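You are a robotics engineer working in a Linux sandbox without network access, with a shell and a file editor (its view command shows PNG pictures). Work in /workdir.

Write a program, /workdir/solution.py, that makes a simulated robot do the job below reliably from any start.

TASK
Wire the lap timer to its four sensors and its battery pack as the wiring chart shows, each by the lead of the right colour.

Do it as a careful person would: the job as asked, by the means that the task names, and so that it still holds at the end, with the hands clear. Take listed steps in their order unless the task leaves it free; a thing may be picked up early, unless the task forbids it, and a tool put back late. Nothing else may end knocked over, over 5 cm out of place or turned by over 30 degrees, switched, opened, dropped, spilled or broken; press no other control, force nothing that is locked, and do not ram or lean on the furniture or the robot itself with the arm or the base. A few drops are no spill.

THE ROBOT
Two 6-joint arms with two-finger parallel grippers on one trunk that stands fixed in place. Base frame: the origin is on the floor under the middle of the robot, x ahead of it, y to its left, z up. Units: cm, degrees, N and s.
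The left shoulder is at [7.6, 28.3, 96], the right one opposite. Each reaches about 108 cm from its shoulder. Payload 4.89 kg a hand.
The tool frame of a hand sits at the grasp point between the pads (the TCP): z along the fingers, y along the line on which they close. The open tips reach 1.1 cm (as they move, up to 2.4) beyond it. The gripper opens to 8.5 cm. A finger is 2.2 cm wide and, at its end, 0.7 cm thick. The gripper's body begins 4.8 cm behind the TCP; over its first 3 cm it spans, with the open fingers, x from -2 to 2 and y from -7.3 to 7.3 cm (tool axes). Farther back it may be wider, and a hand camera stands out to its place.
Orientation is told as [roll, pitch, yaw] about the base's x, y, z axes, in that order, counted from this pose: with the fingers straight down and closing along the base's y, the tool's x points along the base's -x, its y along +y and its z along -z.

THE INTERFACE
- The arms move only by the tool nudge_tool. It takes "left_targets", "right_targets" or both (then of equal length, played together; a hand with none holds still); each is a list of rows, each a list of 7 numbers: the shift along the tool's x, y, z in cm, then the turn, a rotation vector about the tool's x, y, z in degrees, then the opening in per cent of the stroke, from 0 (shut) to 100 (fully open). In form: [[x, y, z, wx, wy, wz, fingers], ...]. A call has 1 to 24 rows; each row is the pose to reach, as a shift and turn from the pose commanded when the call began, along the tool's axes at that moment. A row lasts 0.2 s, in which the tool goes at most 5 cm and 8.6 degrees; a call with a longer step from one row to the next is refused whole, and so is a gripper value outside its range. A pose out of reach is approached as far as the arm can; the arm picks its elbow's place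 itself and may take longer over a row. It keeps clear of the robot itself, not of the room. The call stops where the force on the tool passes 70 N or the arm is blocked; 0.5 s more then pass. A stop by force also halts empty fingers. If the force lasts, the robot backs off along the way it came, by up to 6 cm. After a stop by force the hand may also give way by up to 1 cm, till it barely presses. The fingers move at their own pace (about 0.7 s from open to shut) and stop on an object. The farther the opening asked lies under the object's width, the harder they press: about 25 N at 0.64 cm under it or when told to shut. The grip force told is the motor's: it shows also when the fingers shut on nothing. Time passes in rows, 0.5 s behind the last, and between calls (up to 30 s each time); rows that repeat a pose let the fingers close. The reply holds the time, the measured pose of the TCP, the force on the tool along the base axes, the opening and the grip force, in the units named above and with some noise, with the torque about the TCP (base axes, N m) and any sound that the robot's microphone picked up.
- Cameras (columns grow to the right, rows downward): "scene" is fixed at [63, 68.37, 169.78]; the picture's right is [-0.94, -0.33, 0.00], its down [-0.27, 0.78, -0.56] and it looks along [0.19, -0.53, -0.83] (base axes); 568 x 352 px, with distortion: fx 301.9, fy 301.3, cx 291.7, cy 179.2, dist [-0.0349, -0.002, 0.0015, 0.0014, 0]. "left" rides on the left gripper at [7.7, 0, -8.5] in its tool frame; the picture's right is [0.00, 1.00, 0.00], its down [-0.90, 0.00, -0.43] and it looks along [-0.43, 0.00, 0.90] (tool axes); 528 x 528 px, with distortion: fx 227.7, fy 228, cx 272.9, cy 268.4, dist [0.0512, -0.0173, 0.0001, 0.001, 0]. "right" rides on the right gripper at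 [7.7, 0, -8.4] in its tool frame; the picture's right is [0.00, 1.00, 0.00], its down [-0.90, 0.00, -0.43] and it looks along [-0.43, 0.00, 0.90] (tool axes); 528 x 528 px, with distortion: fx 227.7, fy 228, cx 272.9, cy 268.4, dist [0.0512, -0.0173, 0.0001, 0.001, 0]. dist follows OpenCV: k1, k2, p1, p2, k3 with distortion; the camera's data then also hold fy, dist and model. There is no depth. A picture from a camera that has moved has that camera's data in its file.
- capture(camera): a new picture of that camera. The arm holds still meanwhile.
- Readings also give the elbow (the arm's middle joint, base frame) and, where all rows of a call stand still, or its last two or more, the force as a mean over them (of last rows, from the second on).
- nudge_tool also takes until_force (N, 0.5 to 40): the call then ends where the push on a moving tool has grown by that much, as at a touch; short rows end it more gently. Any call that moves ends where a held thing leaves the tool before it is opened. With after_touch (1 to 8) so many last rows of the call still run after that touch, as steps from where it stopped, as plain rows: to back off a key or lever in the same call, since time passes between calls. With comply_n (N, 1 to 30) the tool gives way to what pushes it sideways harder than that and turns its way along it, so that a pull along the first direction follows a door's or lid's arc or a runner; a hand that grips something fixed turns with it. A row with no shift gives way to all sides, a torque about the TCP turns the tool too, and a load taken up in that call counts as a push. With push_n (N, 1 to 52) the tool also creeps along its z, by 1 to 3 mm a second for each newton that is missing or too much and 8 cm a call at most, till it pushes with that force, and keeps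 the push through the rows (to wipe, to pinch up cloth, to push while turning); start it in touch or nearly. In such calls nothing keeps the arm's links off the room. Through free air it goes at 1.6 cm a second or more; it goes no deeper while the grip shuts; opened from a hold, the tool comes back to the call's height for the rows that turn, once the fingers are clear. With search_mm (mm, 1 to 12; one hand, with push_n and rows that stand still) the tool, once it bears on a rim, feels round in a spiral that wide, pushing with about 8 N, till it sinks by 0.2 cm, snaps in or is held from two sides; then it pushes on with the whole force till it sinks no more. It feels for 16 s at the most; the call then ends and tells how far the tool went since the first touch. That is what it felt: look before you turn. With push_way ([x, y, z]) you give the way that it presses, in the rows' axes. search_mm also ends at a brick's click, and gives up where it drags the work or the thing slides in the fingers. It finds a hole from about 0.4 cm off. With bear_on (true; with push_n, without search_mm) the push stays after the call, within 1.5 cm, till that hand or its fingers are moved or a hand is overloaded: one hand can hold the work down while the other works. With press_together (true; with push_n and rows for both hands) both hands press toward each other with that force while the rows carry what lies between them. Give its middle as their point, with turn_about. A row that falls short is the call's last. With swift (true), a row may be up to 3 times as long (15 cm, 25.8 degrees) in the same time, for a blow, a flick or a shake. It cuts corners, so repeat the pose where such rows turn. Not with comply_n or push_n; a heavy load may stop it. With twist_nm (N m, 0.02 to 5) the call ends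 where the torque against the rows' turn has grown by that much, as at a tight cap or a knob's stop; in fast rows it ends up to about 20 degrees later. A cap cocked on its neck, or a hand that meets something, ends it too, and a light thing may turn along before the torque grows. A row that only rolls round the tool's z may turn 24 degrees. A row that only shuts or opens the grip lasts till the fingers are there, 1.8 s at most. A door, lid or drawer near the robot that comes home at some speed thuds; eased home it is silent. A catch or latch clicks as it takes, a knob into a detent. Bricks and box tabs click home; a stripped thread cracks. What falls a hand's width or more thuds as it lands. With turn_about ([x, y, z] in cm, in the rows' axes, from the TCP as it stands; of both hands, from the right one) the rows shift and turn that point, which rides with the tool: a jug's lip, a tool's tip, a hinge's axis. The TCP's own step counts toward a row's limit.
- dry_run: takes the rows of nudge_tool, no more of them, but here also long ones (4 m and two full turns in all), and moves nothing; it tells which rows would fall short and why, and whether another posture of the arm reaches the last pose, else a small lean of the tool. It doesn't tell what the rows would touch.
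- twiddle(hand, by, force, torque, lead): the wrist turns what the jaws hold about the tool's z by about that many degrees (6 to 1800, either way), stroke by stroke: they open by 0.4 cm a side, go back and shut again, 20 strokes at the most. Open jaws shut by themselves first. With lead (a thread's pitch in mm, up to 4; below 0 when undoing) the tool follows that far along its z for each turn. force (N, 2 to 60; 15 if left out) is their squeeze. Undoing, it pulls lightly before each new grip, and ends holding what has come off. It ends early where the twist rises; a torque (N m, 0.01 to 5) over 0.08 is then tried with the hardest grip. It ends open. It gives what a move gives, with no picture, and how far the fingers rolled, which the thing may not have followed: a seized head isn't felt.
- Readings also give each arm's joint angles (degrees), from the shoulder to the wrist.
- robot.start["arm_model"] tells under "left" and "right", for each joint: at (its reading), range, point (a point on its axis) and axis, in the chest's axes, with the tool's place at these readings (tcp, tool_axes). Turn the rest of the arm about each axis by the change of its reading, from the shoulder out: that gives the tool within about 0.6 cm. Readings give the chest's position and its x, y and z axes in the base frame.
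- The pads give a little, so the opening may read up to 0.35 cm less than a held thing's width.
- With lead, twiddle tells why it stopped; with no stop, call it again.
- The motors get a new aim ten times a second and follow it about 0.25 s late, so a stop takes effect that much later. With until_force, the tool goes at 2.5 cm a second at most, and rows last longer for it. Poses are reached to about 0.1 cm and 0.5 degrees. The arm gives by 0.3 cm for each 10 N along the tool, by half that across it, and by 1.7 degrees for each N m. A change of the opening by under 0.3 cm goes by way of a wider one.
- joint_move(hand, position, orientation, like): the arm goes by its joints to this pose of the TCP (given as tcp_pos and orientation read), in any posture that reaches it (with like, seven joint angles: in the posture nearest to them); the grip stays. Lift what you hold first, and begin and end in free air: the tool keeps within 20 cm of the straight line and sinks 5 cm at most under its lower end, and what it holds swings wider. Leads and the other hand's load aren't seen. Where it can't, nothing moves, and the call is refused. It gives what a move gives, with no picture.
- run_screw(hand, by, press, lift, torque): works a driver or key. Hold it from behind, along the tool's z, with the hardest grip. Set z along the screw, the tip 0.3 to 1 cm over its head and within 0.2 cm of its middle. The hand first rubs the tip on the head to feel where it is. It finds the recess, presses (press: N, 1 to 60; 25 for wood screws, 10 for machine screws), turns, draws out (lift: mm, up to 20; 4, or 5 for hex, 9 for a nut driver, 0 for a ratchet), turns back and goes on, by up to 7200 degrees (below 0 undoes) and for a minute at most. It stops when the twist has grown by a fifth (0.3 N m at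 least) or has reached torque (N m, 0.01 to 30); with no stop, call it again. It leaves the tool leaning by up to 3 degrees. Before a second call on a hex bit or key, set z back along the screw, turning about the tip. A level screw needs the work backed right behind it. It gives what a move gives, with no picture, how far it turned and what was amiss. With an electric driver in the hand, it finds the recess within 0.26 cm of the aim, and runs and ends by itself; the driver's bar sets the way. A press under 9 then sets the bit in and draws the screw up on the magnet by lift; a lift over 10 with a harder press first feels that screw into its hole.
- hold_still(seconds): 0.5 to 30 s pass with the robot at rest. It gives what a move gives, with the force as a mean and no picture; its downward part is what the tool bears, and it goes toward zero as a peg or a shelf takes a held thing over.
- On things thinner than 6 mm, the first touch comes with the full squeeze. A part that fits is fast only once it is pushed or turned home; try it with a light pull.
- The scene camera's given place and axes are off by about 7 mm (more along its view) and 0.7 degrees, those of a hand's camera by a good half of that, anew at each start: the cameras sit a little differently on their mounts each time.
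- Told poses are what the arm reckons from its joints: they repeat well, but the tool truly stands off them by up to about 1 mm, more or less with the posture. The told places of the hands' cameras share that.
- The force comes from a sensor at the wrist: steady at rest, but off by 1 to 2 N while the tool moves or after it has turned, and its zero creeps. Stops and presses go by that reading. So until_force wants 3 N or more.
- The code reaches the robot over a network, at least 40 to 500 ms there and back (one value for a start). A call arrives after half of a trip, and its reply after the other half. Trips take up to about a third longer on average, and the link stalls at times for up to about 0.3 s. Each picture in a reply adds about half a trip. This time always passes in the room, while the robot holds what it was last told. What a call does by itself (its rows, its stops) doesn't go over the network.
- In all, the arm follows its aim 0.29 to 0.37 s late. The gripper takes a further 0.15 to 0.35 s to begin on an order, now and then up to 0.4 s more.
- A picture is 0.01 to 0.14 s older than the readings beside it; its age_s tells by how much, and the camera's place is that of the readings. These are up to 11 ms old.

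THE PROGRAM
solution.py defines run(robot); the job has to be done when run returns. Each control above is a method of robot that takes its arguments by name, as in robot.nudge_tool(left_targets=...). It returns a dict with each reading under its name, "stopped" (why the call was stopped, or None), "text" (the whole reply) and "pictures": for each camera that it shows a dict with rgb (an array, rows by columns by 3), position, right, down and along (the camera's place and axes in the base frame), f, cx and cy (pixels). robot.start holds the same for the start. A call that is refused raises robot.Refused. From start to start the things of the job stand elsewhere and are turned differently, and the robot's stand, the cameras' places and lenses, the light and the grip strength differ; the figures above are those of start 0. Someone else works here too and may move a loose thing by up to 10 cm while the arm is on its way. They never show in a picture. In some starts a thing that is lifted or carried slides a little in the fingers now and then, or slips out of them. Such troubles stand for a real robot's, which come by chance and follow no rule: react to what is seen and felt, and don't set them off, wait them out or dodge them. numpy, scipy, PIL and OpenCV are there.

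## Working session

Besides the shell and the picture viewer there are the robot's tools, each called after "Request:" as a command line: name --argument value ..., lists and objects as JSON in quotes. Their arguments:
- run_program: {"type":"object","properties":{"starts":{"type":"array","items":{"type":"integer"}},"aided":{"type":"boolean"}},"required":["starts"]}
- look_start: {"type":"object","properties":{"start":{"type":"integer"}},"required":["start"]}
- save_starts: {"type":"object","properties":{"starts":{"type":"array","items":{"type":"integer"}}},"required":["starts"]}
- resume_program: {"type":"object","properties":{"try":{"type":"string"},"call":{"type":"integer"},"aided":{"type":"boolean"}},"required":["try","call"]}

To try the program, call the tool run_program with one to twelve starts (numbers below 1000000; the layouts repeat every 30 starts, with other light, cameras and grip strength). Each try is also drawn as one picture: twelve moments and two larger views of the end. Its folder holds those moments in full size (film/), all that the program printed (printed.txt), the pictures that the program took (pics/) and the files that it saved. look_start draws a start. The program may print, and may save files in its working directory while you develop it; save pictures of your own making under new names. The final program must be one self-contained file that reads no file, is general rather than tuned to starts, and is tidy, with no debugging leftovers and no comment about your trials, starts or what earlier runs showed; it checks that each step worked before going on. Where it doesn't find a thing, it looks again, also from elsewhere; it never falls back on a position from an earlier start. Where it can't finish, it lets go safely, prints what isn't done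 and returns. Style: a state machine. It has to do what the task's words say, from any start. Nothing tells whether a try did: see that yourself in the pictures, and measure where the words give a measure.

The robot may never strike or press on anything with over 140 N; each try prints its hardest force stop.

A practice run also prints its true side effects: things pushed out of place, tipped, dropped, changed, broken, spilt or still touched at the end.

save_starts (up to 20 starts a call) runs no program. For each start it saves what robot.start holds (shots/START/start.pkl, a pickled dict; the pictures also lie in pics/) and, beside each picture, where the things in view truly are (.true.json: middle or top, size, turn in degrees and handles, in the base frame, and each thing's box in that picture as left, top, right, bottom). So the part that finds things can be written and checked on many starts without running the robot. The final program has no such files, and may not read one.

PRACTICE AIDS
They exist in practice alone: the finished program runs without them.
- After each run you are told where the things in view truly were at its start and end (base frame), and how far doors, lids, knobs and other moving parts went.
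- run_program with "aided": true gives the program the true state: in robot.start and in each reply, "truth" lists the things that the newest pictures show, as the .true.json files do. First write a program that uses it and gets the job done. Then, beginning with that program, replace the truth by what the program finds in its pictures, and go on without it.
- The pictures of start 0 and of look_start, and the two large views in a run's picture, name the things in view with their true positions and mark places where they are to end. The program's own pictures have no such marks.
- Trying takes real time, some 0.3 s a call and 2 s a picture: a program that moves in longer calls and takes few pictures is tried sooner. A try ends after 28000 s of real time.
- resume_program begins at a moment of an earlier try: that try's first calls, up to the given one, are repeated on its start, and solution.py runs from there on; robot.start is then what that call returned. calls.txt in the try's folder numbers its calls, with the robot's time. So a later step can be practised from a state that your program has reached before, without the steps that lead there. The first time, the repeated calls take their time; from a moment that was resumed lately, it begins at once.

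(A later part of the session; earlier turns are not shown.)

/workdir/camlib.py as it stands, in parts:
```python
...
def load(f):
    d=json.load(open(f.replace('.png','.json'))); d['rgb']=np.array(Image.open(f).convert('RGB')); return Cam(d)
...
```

View /workdir/tmp/a.png

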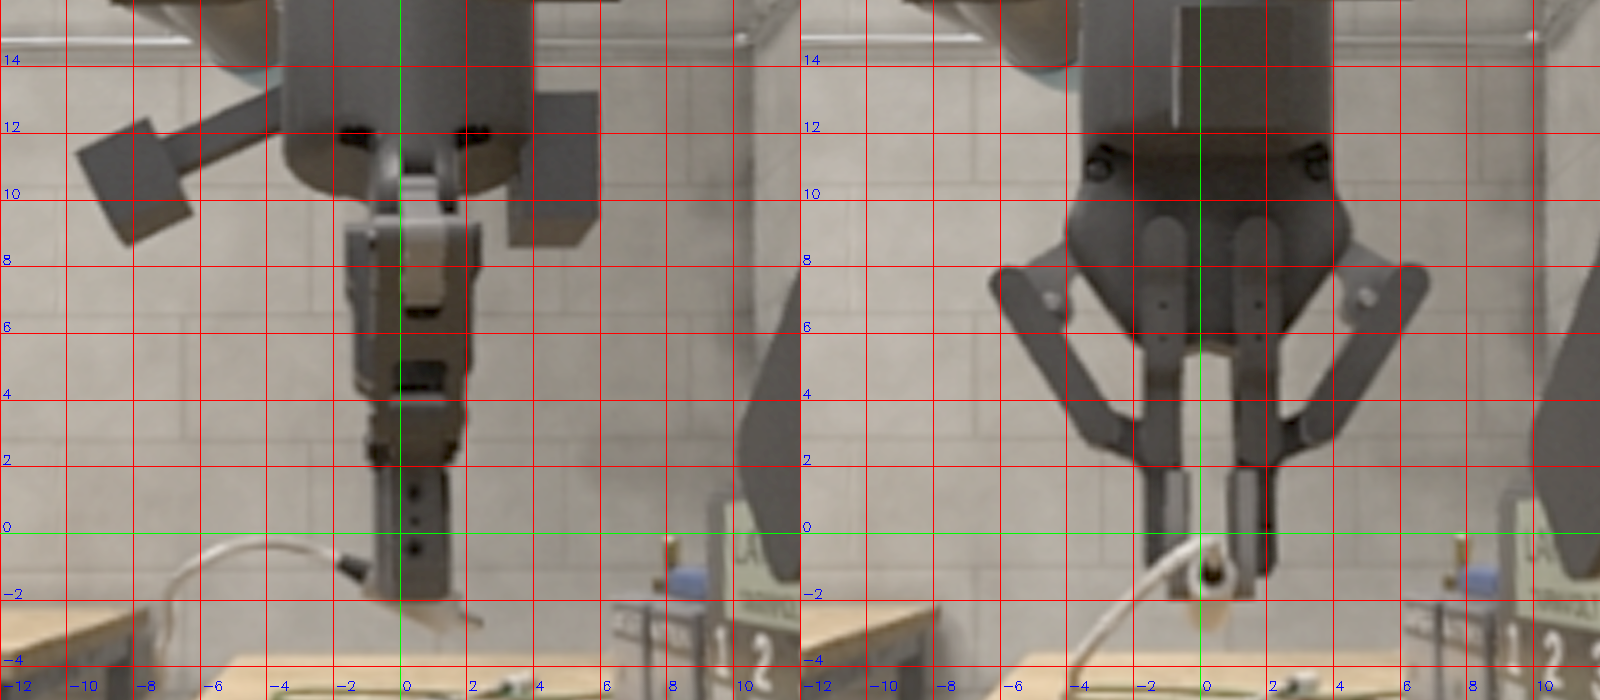

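```bash
cd /workdir
cat > solution.py <<'E'
import numpy as np, pickle, time
from scipy.spatial.transform import Rotation as Rot
R0=np.diag([-1.,1.,-1.])
def rpy(r,p,y): return Rot.from_euler('xyz',[r,p,y],degrees=True).as_matrix()@R0
def tool(tilt,yaw): return rpy(0,-tilt,yaw)
def run(robot):
    t0=time.time()
    cmd={a:(np.array(robot.start[a+'_tcp_pos']),rpy(*robot.start[a+'_orientation'])) for a in ('left','right')}
    shots=[]; log=[]
    def go(**goals):
        ds={a:(cmd[a][1].T@(np.array(g[:3])-cmd[a][0]),Rot.from_matrix(cmd[a][1].T@tool(*g[3:])).as_rotvec(degrees=True)) for a,g in goals.items()}
        n=int(max(max(np.ceil(np.linalg.norm(d)/4.5),np.ceil(np.linalg.norm(w)/8)) for d,w in ds.values()))
        r=robot.nudge_tool(**{a+'_targets':[[*map(float,d*k/n),*map(float,w*k/n),100] for k in list(range(1,n+1))+[n]] for a,(d,w) in ds.items()})
        for a,g in goals.items():
            cmd[a]=(np.array(g[:3],float),tool(*g[3:])); log.append((a,g,r[a+'_tcp_pos'],r[a+'_orientation'],r['stopped']))
        return r
    def cap(a,r,tag):
        c=robot.capture(camera=a); shots.append(dict(tag=tag,arm=a,reading={k:v for k,v in r.items() if k not in('pictures','truth')},pic=c['pictures'][a],truth=c.get('truth')))
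    r=go(left=(85,38,98,0,0),right=(85,-38,98,0,0)); cap('left',r,'near'); cap('right',r,'near')
    r=go(left=(94,38,95,22,0),right=(94,-38,95,22,0)); cap('left',r,'far'); cap('right',r,'far')
    r=go(left=(70,30,100,40,0),right=(60,-45,100,20,0))
    r=go(left=(72,0,108,75,0)); cap('left',r,'chart')
    r=go(left=(66,0,94,40,0)); cap('left',r,'row')
    for y in (-12,2,16):
        r=go(left=(72,y,84,38,0)); cap('left',r,'holes')
    r=go(left=(62,45,95,20,0),right=(66,-20,94,38,0))
    r=go(right=(72,-12,84,38,0)); cap('right',r,'holes')
    pickle.dump(dict(shots=shots,log=log,start={k:v for k,v in robot.start.items() if k!='pictures'}),open('shots.pkl','wb'))
    print('wall',round(time.time()-t0))
E
```

```text
(no output)
```

Request:
run_program --starts '[1,2,5,6,8,12,14,17,22,23,24,27]' --aided true

```text
start 1: the program ran to its end; ended at 26 s after 20 calls; force stops 0; side effects: none; picture: runs/009_start1/film.png
truly, at the start (base frame, cm): blue lead middle [91.2, -45.8, 74.4]; blue plug middle [104.9, -48.7, 74.7], turned -111.0 degrees; blue plug middle [102.6, -54.0, 74.7], turned -111.0 degrees; red lead middle [72.8, 29.8, 74.3]; red plug middle [86.5, 32.5, 74.7], turned -90.0 degrees; red plug middle [86.5, 26.8, 74.7], turned -90.0 degrees; white lead middle [96.3, 44.3, 74.3]; white plug middle [109.5, 39.6, 74.7], turned -121.0 degrees; white plug middle [106.5, 34.7, 74.7], turned -121.0 degrees; green lead middle [94.5, 28.0, 74.5]; green plug middle [108.1, 23.9, 74.6], turned -123.0 degrees; green plug middle [105.0, 19.0, 74.6], turned -123.0 degrees; yellow lead middle [93.5, -48.6, 74.3]; yellow plug middle [102.7, -38.1, 74.7], turned -57.0 degrees; yellow plug middle [106.3, -42.8, 74.7], turned -53.0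 degrees
truly, at the end (base frame, cm): blue lead middle [91.2, -45.8, 74.4]; blue plug middle [104.9, -48.7, 74.7], turned -111.0 degrees; blue plug middle [102.6, -54.0, 74.7], turned -111.0 degrees; red lead middle [72.8, 29.8, 74.3]; red plug middle [86.5, 32.5, 74.7], turned -90.0 degrees; red plug middle [86.5, 26.8, 74.7], turned -90.0 degrees; white lead middle [96.3, 44.3, 74.3]; white plug middle [109.5, 39.6, 74.7], turned -121.0 degrees; white plug middle [106.5, 34.7, 74.7], turned -121.0 degrees; green lead middle [94.5, 28.0, 74.5]; green plug middle [108.1, 23.9, 74.6], turned -123.0 degrees; green plug middle [105.0, 19.0, 74.6], turned -123.0 degrees; yellow lead middle [93.5, -48.6, 74.3]; yellow plug middle [102.7, -38.1, 74.7], turned -57.0 degrees; yellow plug middle [106.3, -42.8, 74.7], turned -53.0 degrees; wiring chart middle [103.1, -11.6, 92.3], turned -73.0 degrees
wall 27

start 2: the program ran to its end; ended at 23 s after 20 calls; force stops 0; side effects: none; picture: runs/009_start2/film.png
truly, at the start (base frame, cm): blue lead middle [74.9, -57.6, 74.3]; blue plug middle [86.7, -50.2, 74.7], turned -70.0 degrees; blue plug middle [88.7, -55.6, 74.7], turned -70.0 degrees; red lead middle [77.5, 18.8, 74.3]; red plug middle [87.8, 20.4, 74.7], turned -53.0 degrees; red plug middle [91.3, 15.7, 74.7], turned -53.0 degrees; white lead middle [78.5, 44.9, 74.3]; white plug middle [92.5, 45.7, 74.7], turned -99.0 degrees; white plug middle [91.6, 40.0, 74.7], turned -99.0 degrees; green lead middle [94.5, 21.7, 74.3]; green plug middle [105.9, 22.0, 74.7], turned -70.0 degrees; green plug middle [107.9, 16.6, 74.7], turned -70.0 degrees; yellow lead middle [87.3, -41.4, 74.3]; yellow plug middle [101.3, -40.7, 74.7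], turned -99.0 degrees; yellow plug middle [100.3, -46.4, 74.7], turned -99.0 degrees
truly, at the end (base frame, cm): blue lead middle [74.9, -57.6, 74.3]; blue plug middle [86.7, -50.2, 74.7], turned -70.0 degrees; blue plug middle [88.7, -55.6, 74.7], turned -70.0 degrees; red lead middle [77.5, 18.8, 74.3]; red plug middle [87.8, 20.4, 74.7], turned -53.0 degrees; red plug middle [91.3, 15.7, 74.7], turned -53.0 degrees; white lead middle [78.5, 44.9, 74.3]; white plug middle [92.5, 45.7, 74.7], turned -99.0 degrees; white plug middle [91.6, 40.0, 74.7], turned -99.0 degrees; green lead middle [94.5, 21.7, 74.3]; green plug middle [105.9, 22.0, 74.7], turned -70.0 degrees; green plug middle [107.9, 16.6, 74.7], turned -70.0 degrees; yellow lead middle [87.3, -41.4, 74.3]; yellow plug middle [101.3, -40.7, 74.7], turned -99.0 degrees; yellow plug middle [100.3, -46.4, 74.7], turned -99.0 degrees; wiring chart middle [105.4, -11.3, 92.3], turned -73.0 degrees
wall 24

start 5: the program ran to its end; ended at 24 s after 20 calls; force stops 0; side effects: none; picture: runs/009_start5/film.png
truly, at the start (base frame, cm): blue lead middle [78.3, -55.5, 74.3]; blue plug middle [92.0, -58.2, 74.7], turned -113.0 degrees; blue plug middle [89.7, -63.5, 74.7], turned -113.0 degrees; red lead middle [93.7, 27.1, 74.3]; red plug middle [106.5, 21.6, 74.7], turned -125.0 degrees; red plug middle [103.2, 16.9, 74.7], turned -125.0 degrees; white lead middle [78.6, 33.3, 74.4]; white plug middle [91.1, 39.6, 74.7], turned -75.0 degrees; white plug middle [92.6, 34.0, 74.7], turned -73.0 degrees; green lead middle [78.9, 16.5, 74.3]; green plug middle [91.3, 22.2, 74.7], turned -81.0 degrees; green plug middle [92.9, 18.1, 74.7], turned -72.0 degrees; yellow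 lead middle [95.4, -43.9, 74.3]; yellow plug middle [109.7, -43.4, 74.7], turned -107.0 degrees; yellow plug middle [108.0, -49.0, 74.7], turned -107.0 degrees
truly, at the end (base frame, cm): blue lead middle [78.3, -55.5, 74.3]; blue plug middle [92.0, -58.2, 74.7], turned -113.0 degrees; blue plug middle [89.7, -63.5, 74.7], turned -113.0 degrees; red lead middle [93.7, 27.1, 74.3]; red plug middle [106.5, 21.6, 74.7], turned -125.0 degrees; red plug middle [103.2, 16.9, 74.7], turned -125.0 degrees; white lead middle [78.6, 33.3, 74.4]; white plug middle [91.1, 39.6, 74.7], turned -75.0 degrees; white plug middle [92.6, 34.0, 74.7], turned -73.0 degrees; green lead middle [78.9, 16.5, 74.3]; green plug middle [91.3, 22.2, 74.7], turned -81.0 degrees; green plug middle [92.9, 18.1, 74.7], turned -72.0 degrees; yellow lead middle [95.4, -43.9, 74.3]; yellow plug middle [109.7, -43.4, 74.7], turned -107.0 degrees; yellow plug middle [108.0, -49.0, 74.7], turned -107.0 degrees; wiring chart middle [104.2, -18.1, 92.3], turned -84.0 degrees
wall 24

start 6: the program ran to its end; ended at 35 s after 20 calls; force stops 0; side effects: none; picture: runs/009_start6/film.png
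truly, at the start (base frame, cm): blue lead middle [84.2, -52.2, 74.4]; blue plug middle [98.2, -52.8, 74.7], turned -98.0 degrees; blue plug middle [96.7, -58.2, 74.7], turned -103.0 degrees; red lead middle [79.4, 20.7, 74.3]; red plug middle [92.9, 20.9, 74.7], turned -92.0 degrees; red plug middle [92.7, 15.2, 74.7], turned -92.0 degrees; white lead middle [96.7, 36.9, 74.3]; white plug middle [110.7, 37.4, 74.7], turned -100.0 degrees; white plug middle [109.7, 31.7, 74.7], turned -100.0 degrees; green lead middle [95.6, 25.4, 74.3]; green plug middle [109.6, 26.6, 74.7], turned -97.0 degrees; green plug middle [108.9, 20.8, 74.7], turned -97.0 degrees; yellow lead middle [89.2, -48.2, 74.3]; yellow plug middle [100.6, -40.8, 74.7], turned -74.0 degrees; yellow plug middle [103.3, -46.1, 74.7], turned -72.0 degrees
truly, at the end (base frame, cm): blue lead middle [84.2, -52.2, 74.4]; blue plug middle [98.2, -52.8, 74.7], turned -98.0 degrees; blue plug middle [96.7, -58.2, 74.7], turned -103.0 degrees; red lead middle [79.4, 20.7, 74.3]; red plug middle [92.9, 20.9, 74.7], turned -92.0 degrees; red plug middle [92.7, 15.2, 74.7], turned -92.0 degrees; white lead middle [96.7, 36.9, 74.3]; white plug middle [110.7, 37.4, 74.7], turned -100.0 degrees; white plug middle [109.7, 31.7, 74.7], turned -100.0 degrees; green lead middle [95.6, 25.4, 74.3]; green plug middle [109.6, 26.6, 74.7], turned -97.0 degrees; green plug middle [108.9, 20.8, 74.7], turned -97.0 degrees; yellow lead middle [89.2, -48.2, 74.3]; yellow plug middle [100.6, -40.8, 74.7], turned -74.0 degrees; yellow plug middle [103.3, -46.1, 74.7], turned -72.0 degrees; wiring chart middle [103.1, -13.0, 92.3], turned -83.0 degrees
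wall 31

start 8: the program ran to its end; ended at 24 s after 20 calls; force stops 0; side effects: none; picture: runs/009_start8/film.png
truly, at the start (base frame, cm): blue lead middle [95.1, -52.8, 74.3]; blue plug middle [105.7, -43.7, 74.7], turned -61.0 degrees; blue plug middle [108.5, -48.8, 74.7], turned -61.0 degrees; red lead middle [75.8, 21.7, 74.3]; red plug middle [86.7, 29.9, 74.7], turned -58.0 degrees; red plug middle [89.7, 25.0, 74.7], turned -58.0 degrees; white lead middle [84.0, 59.9, 74.2]; white plug middle [96.7, 54.0, 74.7], turned -128.0 degrees; white plug middle [93.2, 49.4, 74.7], turned -128.0 degrees; green lead middle [89.4, 42.2, 74.3]; green plug middle [103.2, 39.6, 74.7], turned -113.0 degrees; green plug middle [100.9, 34.3, 74.7], turned -113.0 degrees; yellow lead middle [77.1, -45.4, 74.3]; yellow plug middle [89.6, -39.1, 74.7], turned -75.0 degrees; yellow plug middle [91.1, -44.7, 74.7], turned -75.0 degrees
truly, at the end (base frame, cm): blue lead middle [95.1, -52.8, 74.3]; blue plug middle [105.7, -43.7, 74.7], turned -61.0 degrees; blue plug middle [108.5, -48.8, 74.7], turned -61.0 degrees; red lead middle [75.8, 21.7, 74.3]; red plug middle [86.7, 29.9, 74.7], turned -58.0 degrees; red plug middle [89.7, 25.0, 74.7], turned -58.0 degrees; white lead middle [84.0, 59.9, 74.2]; white plug middle [96.7, 54.0, 74.7], turned -128.0 degrees; white plug middle [93.2, 49.4, 74.7], turned -128.0 degrees; green lead middle [89.4, 42.2, 74.3]; green plug middle [103.2, 39.6, 74.7], turned -113.0 degrees; green plug middle [100.9, 34.3, 74.7], turned -113.0 degrees; yellow lead middle [77.1, -45.4, 74.3]; yellow plug middle [89.6, -39.1, 74.7], turned -75.0 degrees; yellow plug middle [91.1, -44.7, 74.7], turned -75.0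 degrees; wiring chart middle [102.9, -4.3, 92.3], turned -75.0 degrees
wall 23

start 12: the program ran to its end; ended at 23 s after 20 calls; force stops 0; side effects: none; picture: runs/009_start12/film.png
truly, at the start (base frame, cm): blue lead middle [96.7, -40.6, 74.3]; blue plug middle [110.6, -41.8, 74.7], turned -107.0 degrees; blue plug middle [109.0, -47.4, 74.7], turned -107.0 degrees; red lead middle [77.9, 36.5, 74.3]; red plug middle [91.8, 36.1, 74.7], turned -104.0 degrees; red plug middle [90.5, 30.4, 74.7], turned -103.0 degrees; white lead middle [93.1, 40.6, 74.3]; white plug middle [104.4, 45.1, 74.7], turned -56.0 degrees; white plug middle [107.6, 40.3, 74.7], turned -56.0 degrees; green lead middle [85.9, 30.5, 74.4]; green plug middle [99.3, 33.4, 74.7], turned -90.0 degrees; green plug middle [99.8, 27.8, 74.7], turned -91.0 degrees; yellow lead middle [85.4, -37.2, 74.4]; yellow plug middle [95.9, -28.1, 74.7], turned -61.0 degrees; yellow plug middle [98.8, -33.2, 74.7], turned -63.0 degrees
truly, at the end (base frame, cm): blue lead middle [96.7, -40.6, 74.3]; red lead middle [77.9, 36.5, 74.3]; red plug middle [91.8, 36.1, 74.7], turned -104.0 degrees; red plug middle [90.5, 30.4, 74.7], turned -103.0 degrees; white lead middle [93.1, 40.6, 74.3]; white plug middle [104.4, 45.1, 74.7], turned -56.0 degrees; white plug middle [107.6, 40.3, 74.7], turned -56.0 degrees; green lead middle [85.9, 30.5, 74.4]; green plug middle [99.3, 33.4, 74.7], turned -90.0 degrees; green plug middle [99.8, 27.8, 74.7], turned -91.0 degrees; yellow lead middle [85.4, -37.2, 74.4]; yellow plug middle [95.9, -28.1, 74.7], turned -61.0 degrees; wiring chart middle [116.0, -1.1, 92.3], turned -97.0 degrees
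wall 22

start 14: the program ran to its end; ended at 23 s after 20 calls; force stops 0; side effects: none; picture: runs/009_start14/film.png
truly, at the start (base frame, cm): blue lead middle [82.3, -51.0, 74.4]; blue plug middle [94.6, -44.8, 74.7], turned -72.0 degrees; blue plug middle [96.5, -50.4, 74.7], turned -76.0 degrees; red lead middle [76.9, 28.3, 74.3]; red plug middle [90.9, 29.6, 74.7], turned -97.0 degrees; red plug middle [90.2, 23.9, 74.7], turned -97.0 degrees; white lead middle [81.3, 49.3, 74.3]; white plug middle [94.6, 53.6, 74.7], turned -84.0 degrees; white plug middle [95.2, 47.8, 74.7], turned -84.0 degrees; green lead middle [88.8, 37.1, 74.3]; green plug middle [101.5, 43.0, 74.7], turned -77.0 degrees; green plug middle [102.8, 37.3, 74.7], turned -77.0 degrees; yellow lead middle [88.9, -46.3, 74.3]; yellow plug middle [98.7, -36.7, 74.7], turned -61.0 degrees; yellow plug middle [102.3, -41.5, 74.7], turned -57.0 degrees
truly, at the end (base frame, cm): blue lead middle [82.3, -51.0, 74.4]; blue plug middle [94.6, -44.8, 74.7], turned -72.0 degrees; blue plug middle [96.5, -50.4, 74.7], turned -76.0 degrees; red lead middle [76.9, 28.3, 74.3]; red plug middle [90.9, 29.6, 74.7], turned -97.0 degrees; red plug middle [90.2, 23.9, 74.7], turned -97.0 degrees; white lead middle [81.3, 49.3, 74.3]; white plug middle [94.6, 53.6, 74.7], turned -84.0 degrees; white plug middle [95.2, 47.8, 74.7], turned -84.0 degrees; green lead middle [88.8, 37.1, 74.3]; green plug middle [101.5, 43.0, 74.7], turned -77.0 degrees; green plug middle [102.8, 37.3, 74.7], turned -77.0 degrees; yellow lead middle [88.9, -46.3, 74.3]; yellow plug middle [98.7, -36.7, 74.7], turned -61.0 degrees; yellow plug middle [102.3, -41.5, 74.7], turned -57.0 degrees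; wiring chart middle [108.8, -1.1, 92.3], turned -100.0 degrees
wall 23

start 17: the program ran to its end; ended at 26 s after 20 calls; force stops 0; side effects: none; picture: runs/009_start17/film.png
truly, at the start (base frame, cm): blue lead middle [83.0, -41.7, 74.3]; blue plug middle [96.2, -46.1, 74.7], turned -120.0 degrees; blue plug middle [93.3, -51.1, 74.7], turned -120.0 degrees; red lead middle [78.9, 30.7, 74.3]; red plug middle [92.8, 29.2, 74.7], turned -108.0 degrees; red plug middle [91.0, 23.7, 74.7], turned -108.0 degrees; white lead middle [96.9, 46.7, 74.3]; white plug middle [110.8, 49.0, 74.7], turned -88.0 degrees; white plug middle [110.4, 43.2, 74.7], turned -91.0 degrees; green lead middle [91.3, 36.1, 74.3]; green plug middle [104.2, 31.9, 74.7], turned -119.0 degrees; green plug middle [102.1, 26.5, 74.7], turned -125.0 degrees; yellow lead middle [96.1, -30.5, 74.3]; yellow plug middle [109.8, -31.8, 74.7], turned -108.0 degrees; yellow plug middle [108.0, -37.3, 74.7], turned -108.0 degrees
truly, at the end (base frame, cm): blue lead middle [83.0, -41.7, 74.3]; blue plug middle [96.2, -46.1, 74.7], turned -120.0 degrees; blue plug middle [93.3, -51.1, 74.7], turned -120.0 degrees; red lead middle [78.9, 30.7, 74.3]; red plug middle [92.8, 29.2, 74.7], turned -108.0 degrees; red plug middle [91.0, 23.7, 74.7], turned -108.0 degrees; white lead middle [96.9, 46.7, 74.3]; white plug middle [110.8, 49.0, 74.7], turned -88.0 degrees; white plug middle [110.4, 43.2, 74.7], turned -91.0 degrees; green lead middle [91.3, 36.1, 74.3]; green plug middle [104.2, 31.9, 74.7], turned -119.0 degrees; green plug middle [102.1, 26.5, 74.7], turned -125.0 degrees; yellow lead middle [96.1, -30.5, 74.3]; yellow plug middle [109.8, -31.8, 74.7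], turned -108.0 degrees; yellow plug middle [108.0, -37.3, 74.7], turned -108.0 degrees; wiring chart middle [110.8, -3.4, 92.3], turned -106.0 degrees
wall 24

start 22: the program ran to its end; ended at 24 s after 20 calls; force stops 0; side effects: none; picture: runs/009_start22/film.png
truly, at the start (base frame, cm): blue lead middle [92.2, -43.5, 74.3]; blue plug middle [106.2, -44.9, 74.7], turned -105.0 degrees; red lead middle [83.4, 23.3, 74.3]; red plug middle [92.9, 21.2, 74.7], turned -67.0 degrees; red plug middle [95.2, 15.9, 74.7], turned -67.0 degrees; white lead middle [77.4, 53.4, 74.3]; white plug middle [91.4, 51.8, 74.7], turned -108.0 degrees; white plug middle [89.5, 46.3, 74.7], turned -108.0 degrees; green lead middle [85.5, 40.8, 74.3]; green plug middle [99.4, 38.5, 74.7], turned -112.0 degrees; green plug middle [97.2, 33.1, 74.7], turned -112.0 degrees; yellow lead middle [97.8, -39.8, 74.4]; yellow plug middle [109.4, -32.4, 74.7], turned -74.0 degrees; yellow plug middle [111.8, -37.8, 74.7], turned -68.0 degrees
truly, at the end (base frame, cm): blue lead middle [92.2, -43.5, 74.3]; blue plug middle [104.4, -50.3, 74.7], turned -108.0 degrees; red lead middle [83.4, 23.3, 74.3]; red plug middle [92.9, 21.2, 74.7], turned -67.0 degrees; red plug middle [95.2, 15.9, 74.7], turned -67.0 degrees; white lead middle [77.4, 53.4, 74.3]; white plug middle [91.4, 51.8, 74.7], turned -108.0 degrees; white plug middle [89.5, 46.3, 74.7], turned -108.0 degrees; green lead middle [85.5, 40.8, 74.3]; green plug middle [99.4, 38.5, 74.7], turned -112.0 degrees; green plug middle [97.2, 33.1, 74.7], turned -112.0 degrees; yellow lead middle [97.8, -39.8, 74.4]; yellow plug middle [111.8, -37.8, 74.7], turned -68.0 degrees; wiring chart middle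 [115.2, -0.2, 92.3], turned -102.0 degrees
wall 24

start 23: the program ran to its end; ended at 21 s after 20 calls; force stops 0; side effects: none; picture: runs/009_start23/film.png
truly, at the start (base frame, cm): blue lead middle [97.8, -48.4, 74.3]; blue plug middle [111.6, -46.3, 74.7], turned -93.0 degrees; blue plug middle [111.3, -52.0, 74.7], turned -93.0 degrees; red lead middle [81.9, 17.8, 74.3]; red plug middle [94.0, 22.6, 74.7], turned -66.0 degrees; red plug middle [96.4, 17.3, 74.7], turned -66.0 degrees; white lead middle [98.0, 30.0, 74.3]; white plug middle [109.3, 36.3, 74.7], turned -73.0 degrees; white plug middle [111.0, 30.7, 74.7], turned -73.0 degrees; green lead middle [77.1, 36.7, 74.3]; green plug middle [90.8, 33.7, 74.7], turned -114.0 degrees; green plug middle [88.4, 28.4, 74.7], turned -114.0 degrees; yellow lead middle [80.3, -36.7, 74.3]; yellow plug middle [94.8, -36.9, 74.7], turned -127.0 degrees; yellow plug middle [91.3, -41.6, 74.7], turned -127.0 degrees
truly, at the end (base frame, cm): blue lead middle [97.8, -48.4, 74.3]; blue plug middle [111.6, -46.3, 74.7], turned -93.0 degrees; blue plug middle [111.3, -52.0, 74.7], turned -93.0 degrees; red lead middle [81.9, 17.8, 74.3]; red plug middle [94.0, 22.6, 74.7], turned -66.0 degrees; red plug middle [96.4, 17.3, 74.7], turned -66.0 degrees; white lead middle [98.0, 30.0, 74.3]; white plug middle [109.3, 36.3, 74.7], turned -73.0 degrees; white plug middle [111.0, 30.7, 74.7], turned -73.0 degrees; green lead middle [77.1, 36.7, 74.3]; green plug middle [90.8, 33.7, 74.7], turned -114.0 degrees; green plug middle [88.4, 28.4, 74.7], turned -114.0 degrees; yellow lead middle [80.3, -36.7, 74.3]; yellow plug middle [94.8, -36.9, 74.7], turned -127.0 degrees; yellow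 plug middle [91.3, -41.6, 74.7], turned -127.0 degrees; wiring chart middle [114.9, -5.6, 92.3], turned -102.0 degrees
wall 23

start 24: the program ran to its end; ended at 27 s after 20 calls; force stops 0; side effects: none; picture: runs/009_start24/film.png
truly, at the start (base frame, cm): blue lead middle [81.4, -53.8, 74.3]; blue plug middle [94.8, -49.7, 74.7], turned -85.0 degrees; blue plug middle [95.3, -55.5, 74.7], turned -85.0 degrees; red lead middle [80.3, 22.5, 74.3]; red plug middle [94.3, 22.3, 74.7], turned -103.0 degrees; red plug middle [93.0, 16.6, 74.7], turned -103.0 degrees; white lead middle [98.5, 33.2, 74.6]; white plug middle [108.8, 42.0, 74.7], turned -62.0 degrees; white plug middle [111.5, 36.8, 74.7], turned -62.0 degrees; green lead middle [78.3, 37.6, 74.3]; green plug middle [91.8, 34.1, 74.7], turned -117.0 degrees; green plug middle [89.2, 28.9, 74.7], turned -117.0 degrees; yellow lead middle [77.6, -41.0, 74.3]; yellow plug middle [90.0, -34.1, 74.7], turned -83.0 degrees; yellow plug middle [90.7, -39.9, 74.7], turned -83.0 degrees
truly, at the end (base frame, cm): blue lead middle [81.4, -53.8, 74.3]; blue plug middle [94.8, -49.7, 74.7], turned -85.0 degrees; blue plug middle [95.3, -55.5, 74.7], turned -85.0 degrees; red lead middle [80.3, 22.5, 74.3]; red plug middle [94.3, 22.3, 74.7], turned -103.0 degrees; red plug middle [93.0, 16.6, 74.7], turned -103.0 degrees; white lead middle [98.5, 33.2, 74.6]; white plug middle [108.8, 42.0, 74.7], turned -62.0 degrees; white plug middle [111.5, 36.8, 74.7], turned -62.0 degrees; green lead middle [78.3, 37.6, 74.3]; green plug middle [91.8, 34.1, 74.7], turned -117.0 degrees; green plug middle [89.2, 28.9, 74.7], turned -117.0 degrees; yellow lead middle [77.6, -41.0,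 74.3]; yellow plug middle [90.0, -34.1, 74.7], turned -83.0 degrees; yellow plug middle [90.7, -39.9, 74.7], turned -83.0 degrees; wiring chart middle [115.8, -13.8, 92.3], turned -101.0 degrees
wall 26

start 27: the program ran to its end; ended at 22 s after 20 calls; force stops 0; side effects: none; picture: runs/009_start27/film.png
truly, at the start (base frame, cm): blue lead middle [78.7, -33.9, 74.3]; blue plug middle [92.5, -31.4, 74.7], turned -92.0 degrees; blue plug middle [92.3, -37.2, 74.7], turned -92.0 degrees; red lead middle [81.5, 33.2, 74.3]; red plug middle [94.5, 28.1, 74.7], turned -123.0 degrees; red plug middle [91.3, 23.3, 74.7], turned -123.0 degrees; white lead middle [96.2, 39.4, 74.3]; white plug middle [109.9, 42.4, 74.7], turned -90.0 degrees; white plug middle [109.9, 36.6, 74.7], turned -90.0 degrees; green lead middle [90.2, 26.4, 74.5]; green plug middle [104.0, 28.4, 74.7], turned -95.0 degrees; green plug middle [103.4, 22.6, 74.7], turned -95.0 degrees; yellow lead middle [95.9, -31.2, 74.4]; yellow plug middle [109.7, -32.0, 74.7], turned -105.0 degrees; yellow plug middle [108.2, -37.6, 74.7], turned -105.0 degrees
truly, at the end (base frame, cm): blue lead middle [78.7, -33.9, 74.3]; blue plug middle [92.5, -31.4, 74.7], turned -92.0 degrees; blue plug middle [92.3, -37.2, 74.7], turned -92.0 degrees; red lead middle [81.5, 33.2, 74.3]; red plug middle [94.5, 28.1, 74.7], turned -123.0 degrees; red plug middle [91.3, 23.3, 74.7], turned -123.0 degrees; white lead middle [96.2, 39.4, 74.3]; white plug middle [109.9, 42.4, 74.7], turned -90.0 degrees; green lead middle [90.2, 26.4, 74.5]; green plug middle [104.0, 28.4, 74.7], turned -95.0 degrees; yellow lead middle [95.9, -31.2, 74.4]; yellow plug middle [109.7, -32.0, 74.7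], turned -105.0 degrees; yellow plug middle [108.2, -37.6, 74.7], turned -105.0 degrees; wiring chart middle [104.7, -3.3, 92.3], turned -87.0 degrees
wall 23
```

```bash
cd /workdir; cp solution.py survey.py
python3 - <<'E'
import pickle,numpy as np
from PIL import Image
rows=[]
for s in (1,5,22):
    d=pickle.load(open(f'/workdir/runs/009_start{s}/shots.pkl','rb'))
    sh=d['shots']
    rows.append(np.hstack([sh[i]['pic']['rgb'][::-1,::-1] for i in (2,4,5)]))
Image.fromarray(np.vstack(rows)).save('/workdir/tmp/a.png')
for l in d['log']: print(l[0],np.round(np.array(l[2])-l[1][:3],2),l[3])
E
```

```text
left [-0.01 -0.03 -0.03] [0.0, 0.0, 0.0]
right [-0.04  0.01  0.  ] [0.0, 0.1, -0.2]
left [ 0.03 -0.02 -0.03] [0.0, -21.7, 0.0]
right [0.02 0.02 0.01] [0.1, -21.7, -0.2]
left [ 0.   -0.03  0.01] [-0.2, -40.0, 0.1]
right [0.02 0.02 0.  ] [0.2, -20.0, -0.1]
left [-0.01 -0.03  0.  ] [-0.3, -74.7, 0.5]
left [-0.02  0.06  0.  ] [0.1, -40.0, 0.0]
left [ 0.03  0.02 -0.03] [0.1, -38.1, -0.1]
left [-0.03 -0.03 -0.01] [-0.1, -38.2, -0.1]
left [-0.01  0.05 -0.01] [-0.1, -38.2, -0.1]
left [-0.06 -0.01 -0.07] [0.1, -20.1, 0.1]
right [-0.01  0.04 -0.01] [0.2, -37.9, -0.1]
right [0.02 0.07 0.02] [0.2, -37.9, -0.1]
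```

View /workdir/tmp/a.png

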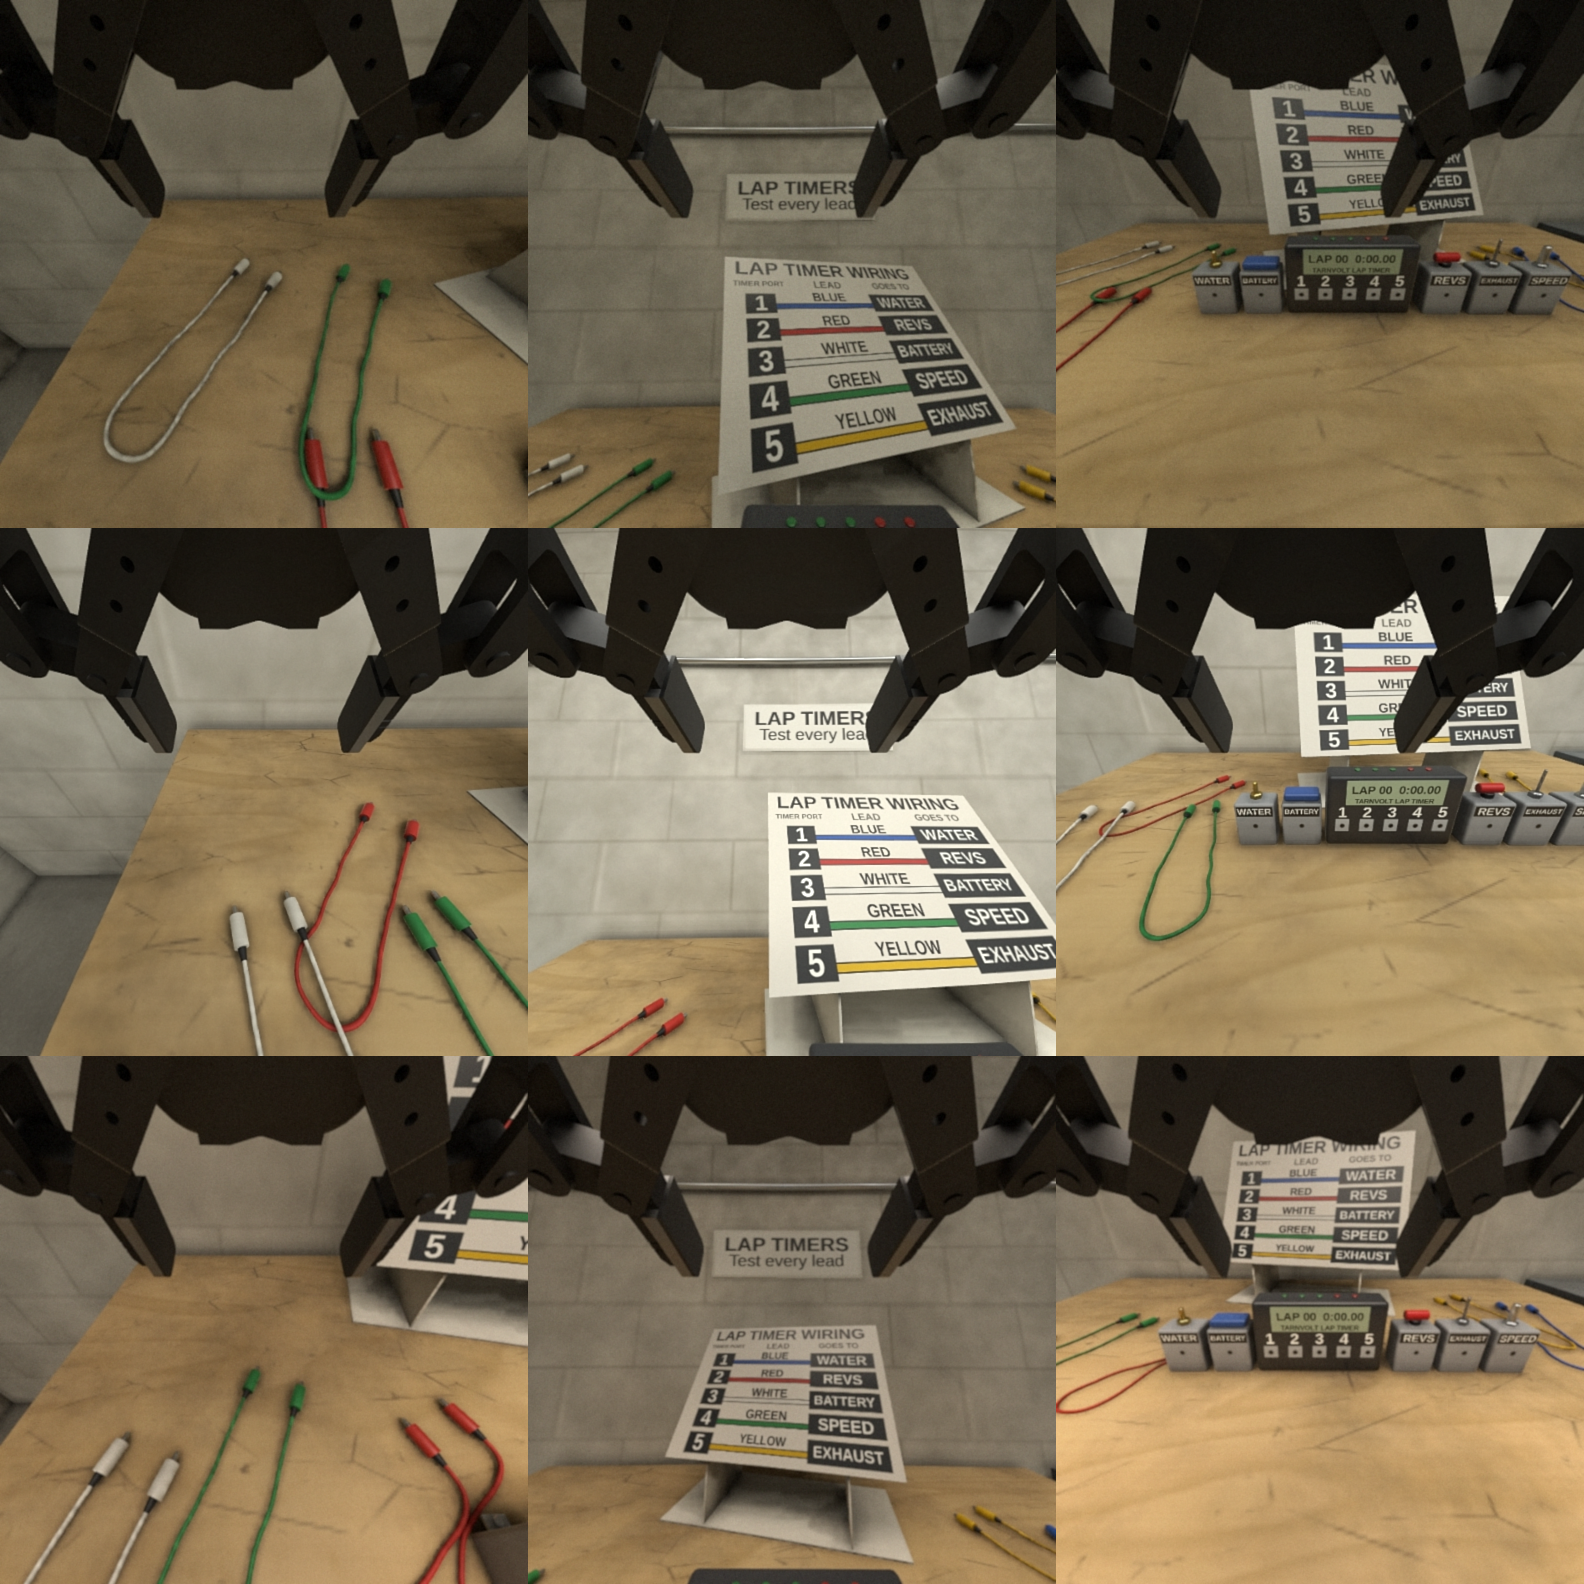

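```bash
cd /workdir; mkdir -p src; cat > src/a_head.py <<'E'
"""Wire the lap timer to its sensors and its battery pack as the wiring chart shows.

Units are cm, degrees and N, in the robot's base frame unless a name says otherwise.
"""
import itertools
from dataclasses import dataclass, field

import cv2
import numpy as np
from scipy import ndimage, optimize
from scipy.spatial.transform import Rotation

HANDS = ("left", "right")
COLOURS = ("red", "green", "blue", "yellow", "white")
UP = np.array([0.0, 0.0, 1.0])
FINGERS_DOWN = np.diag([-1.0, 1.0, -1.0])

# A plug along its axis, from the middle of its barrel: boot, barrel, pin.
BOOT_END, BARREL_END, PIN_END = -2.4, 1.4, 2.4
BARREL_RADIUS, CABLE_RADIUS = 0.69, 0.2

# The finger pads, in the tool frame.
PAD_HALF_WIDTH, PAD_THICKNESS, PAD_LENGTH = 1.1, 0.7, 3.75
TIP_OPEN, TIP_SHUT, STROKE = 1.1, 2.4, 8.5


# ---------------------------------------------------------------- geometry

def rotation_of(orientation):
    return Rotation.from_euler("xyz", orientation, degrees=True).as_matrix() @ FINGERS_DOWN


def leaning(tilt, yaw):
    """Tool axes with the fingers leaning by tilt from straight down toward the heading yaw."""
    return rotation_of([0.0, -tilt, yaw])


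def heading(yaw):
    return np.array([np.cos(np.radians(yaw)), np.sin(np.radians(yaw)), 0.0])


def yaw_of(vector):
    return float(np.degrees(np.arctan2(vector[1], vector[0])))


def wrap(angle):
    return (angle + 180.0) % 360.0 - 180.0


def unit(vector):
    return vector / np.linalg.norm(vector, axis=-1, keepdims=True)


def turn_between(first, second):
    """Rotation vector, in the first axes, that turns them into the second."""
    return Rotation.from_matrix(first.T @ second).as_rotvec(degrees=True)


def grid(origin, across, down, columns, rows):
    u, v = np.meshgrid(np.arange(columns), np.arange(rows))
    return np.asarray(origin) + u[..., None] * np.asarray(across) + v[..., None] * np.asarray(down)


# ---------------------------------------------------------------- pictures

class View:
    """A picture with the place of its camera and of the tool that carries it."""

    def __init__(self, picture, tcp, axes, width, offset=(0.0, 0.0, 0.0)):
        self.rgb = np.asarray(picture["rgb"], np.float32)
        self.tcp, self.tool_axes, self.width = np.asarray(tcp, float), axes, width
        self.position = np.asarray(picture["position"], float) + axes @ np.asarray(offset)
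        left, _, right = np.linalg.svd(np.array([picture[key] for key in ("right", "down", "along")], float).T)
        self.axes = left @ right
        self.lens = np.array([[picture["f"], 0.0, picture["cx"]],
                              [0.0, picture.get("fy", picture["f"]), picture["cy"]], [0.0, 0.0, 1.0]])
        self.dist = np.asarray(picture.get("dist", np.zeros(5)), float)
        self.grey = self.rgb.mean(axis=2)

    def project(self, points):
        """Pixels of base-frame points; far outside the picture for those that it cannot show."""
        local = (np.asarray(points, float) - self.position) @ self.axes
        depth = np.maximum(local[..., 2], 1e-3)
        x, y = local[..., 0] / depth, local[..., 1] / depth
        r2 = x * x + y * y
        k1, k2, p1, p2, k3 = self.dist
        gain = 1 + r2 * (k1 + r2 * (k2 + r2 * k3))
        u = self.lens[0, 0] * (x * gain + 2 * p1 * x * y + p2 * (r2 + 2 * x * x)) + self.lens[0, 2]
        v = self.lens[1, 1] * (y * gain + p1 * (r2 + 2 * y * y) + 2 * p2 * x * y) + self.lens[1, 2]
        return np.where((r2 < 3.2)[..., None], np.stack([u, v], -1), -1000.0)

    def rays(self, pixels):
        pixels = np.asarray(pixels, float)
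        flat = cv2.undistortPoints(pixels.reshape(-1, 1, 2), self.lens, self.dist).reshape(-1, 2)
        return unit(np.c_[flat, np.ones(len(flat))] @ self.axes.T).reshape(pixels.shape[:-1] + (3,))

    def on_plane(self, pixels, point, normal):
        rays = self.rays(pixels)
        return self.position + rays * ((point - self.position) @ normal / (rays @ normal))[..., None]

    def from_tool(self, points):
        return self.tcp + np.asarray(points) @ self.tool_axes.T

    def inside(self, pixels, margin=2):
        height, width = self.grey.shape
        return ((pixels >= margin) & (pixels <= np.array([width, height]) - 1 - margin)).all(-1)


def sample(image, pixels, interpolation=cv2.INTER_LINEAR):
    """The image's values at pixels of any array shape; zero outside it."""
    pixels = np.asarray(pixels, np.float32)
    flat = pixels.reshape(-1, 2)
    padded = np.pad(flat, ((0, -len(flat) % 512), (0, 0))).reshape(-1, 512, 2)
    values = cv2.remap(image, padded[..., 0].copy(), padded[..., 1].copy(), interpolation)
    return values.reshape((-1,) + image.shape[2:])[:len(flat)].reshape(pixels.shape[:-1] + image.shape[2:])
E
cat > devlib.py <<'E'
import pickle,glob,sys,importlib,numpy as np,cv2
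from PIL import Image
def build(out='/workdir/sol.py'):
    src='\n\n'.join(open(f).read().rstrip()+'\n' for f in sorted(glob.glob('/workdir/src/*.py')))
    open(out,'w').write(src)
build()
import sol as S
SURVEY=(1,2,5,6,8,12,14,17,22,23,24,27)
def survey(s): return pickle.load(open(f'/workdir/runs/009_start{s}/shots.pkl','rb'))
def view(sh,offset=(0,0,0)):
    r=sh['reading'];a=sh['arm']
    return S.View(sh['pic'],r[a+'_tcp_pos'],S.rotation_of(r[a+'_orientation']),r[a+'_width'],offset)
def save(im,name='a'): Image.fromarray(np.clip(im,0,255).astype(np.uint8)).save(f'/workdir/tmp/{name}.png')
def tile(ims,cols):
    h=max(i.shape[0] for i in ims);w=max(i.shape[1] for i in ims)
    W=np.zeros((h*((len(ims)+cols-1)//cols),w*cols,3),np.float32)
    for k,m in enumerate(ims):
        if m.ndim==2: m=np.dstack([m]*3)
        W[(k//cols)*h:(k//cols)*h+m.shape[0],(k%cols)*w:(k%cols)*w+m.shape[1]]=m
    return W
if __name__=='__main__' and len(sys.argv)>1: build('/workdir/solution.py')
E
python3 - <<'E'
from devlib import *
ims=[]
for s in (1,5,22):
    v=view(survey(s)['shots'][0]); Z=5; x0,y0=160,290
    im=cv2.resize(v.rgb[y0:y0+130,x0:x0+290],None,fx=Z,fy=Z,interpolation=cv2.INTER_CUBIC)
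    im=255*(np.clip(im,0,255)/255)**.6
    for sg in (1,-1):
        w=v.width/2
        P=np.array([[1.1,w+.7,-2.65],[1.1,w+.7,1.1],[1.1,w,1.1],[-1.1,w,1.1],[-1.1,w,-2.65]])*[1,sg,1]
        uv=(v.project(v.from_tool(P))-[x0,y0]+.5)*Z
        cv2.polylines(im,[uv.astype(np.int32)],False,(255,0,0),1)
    ims.append(im[::-1,::-1][200:])
save(tile(ims,1))
E
```

```text
(no output)
```

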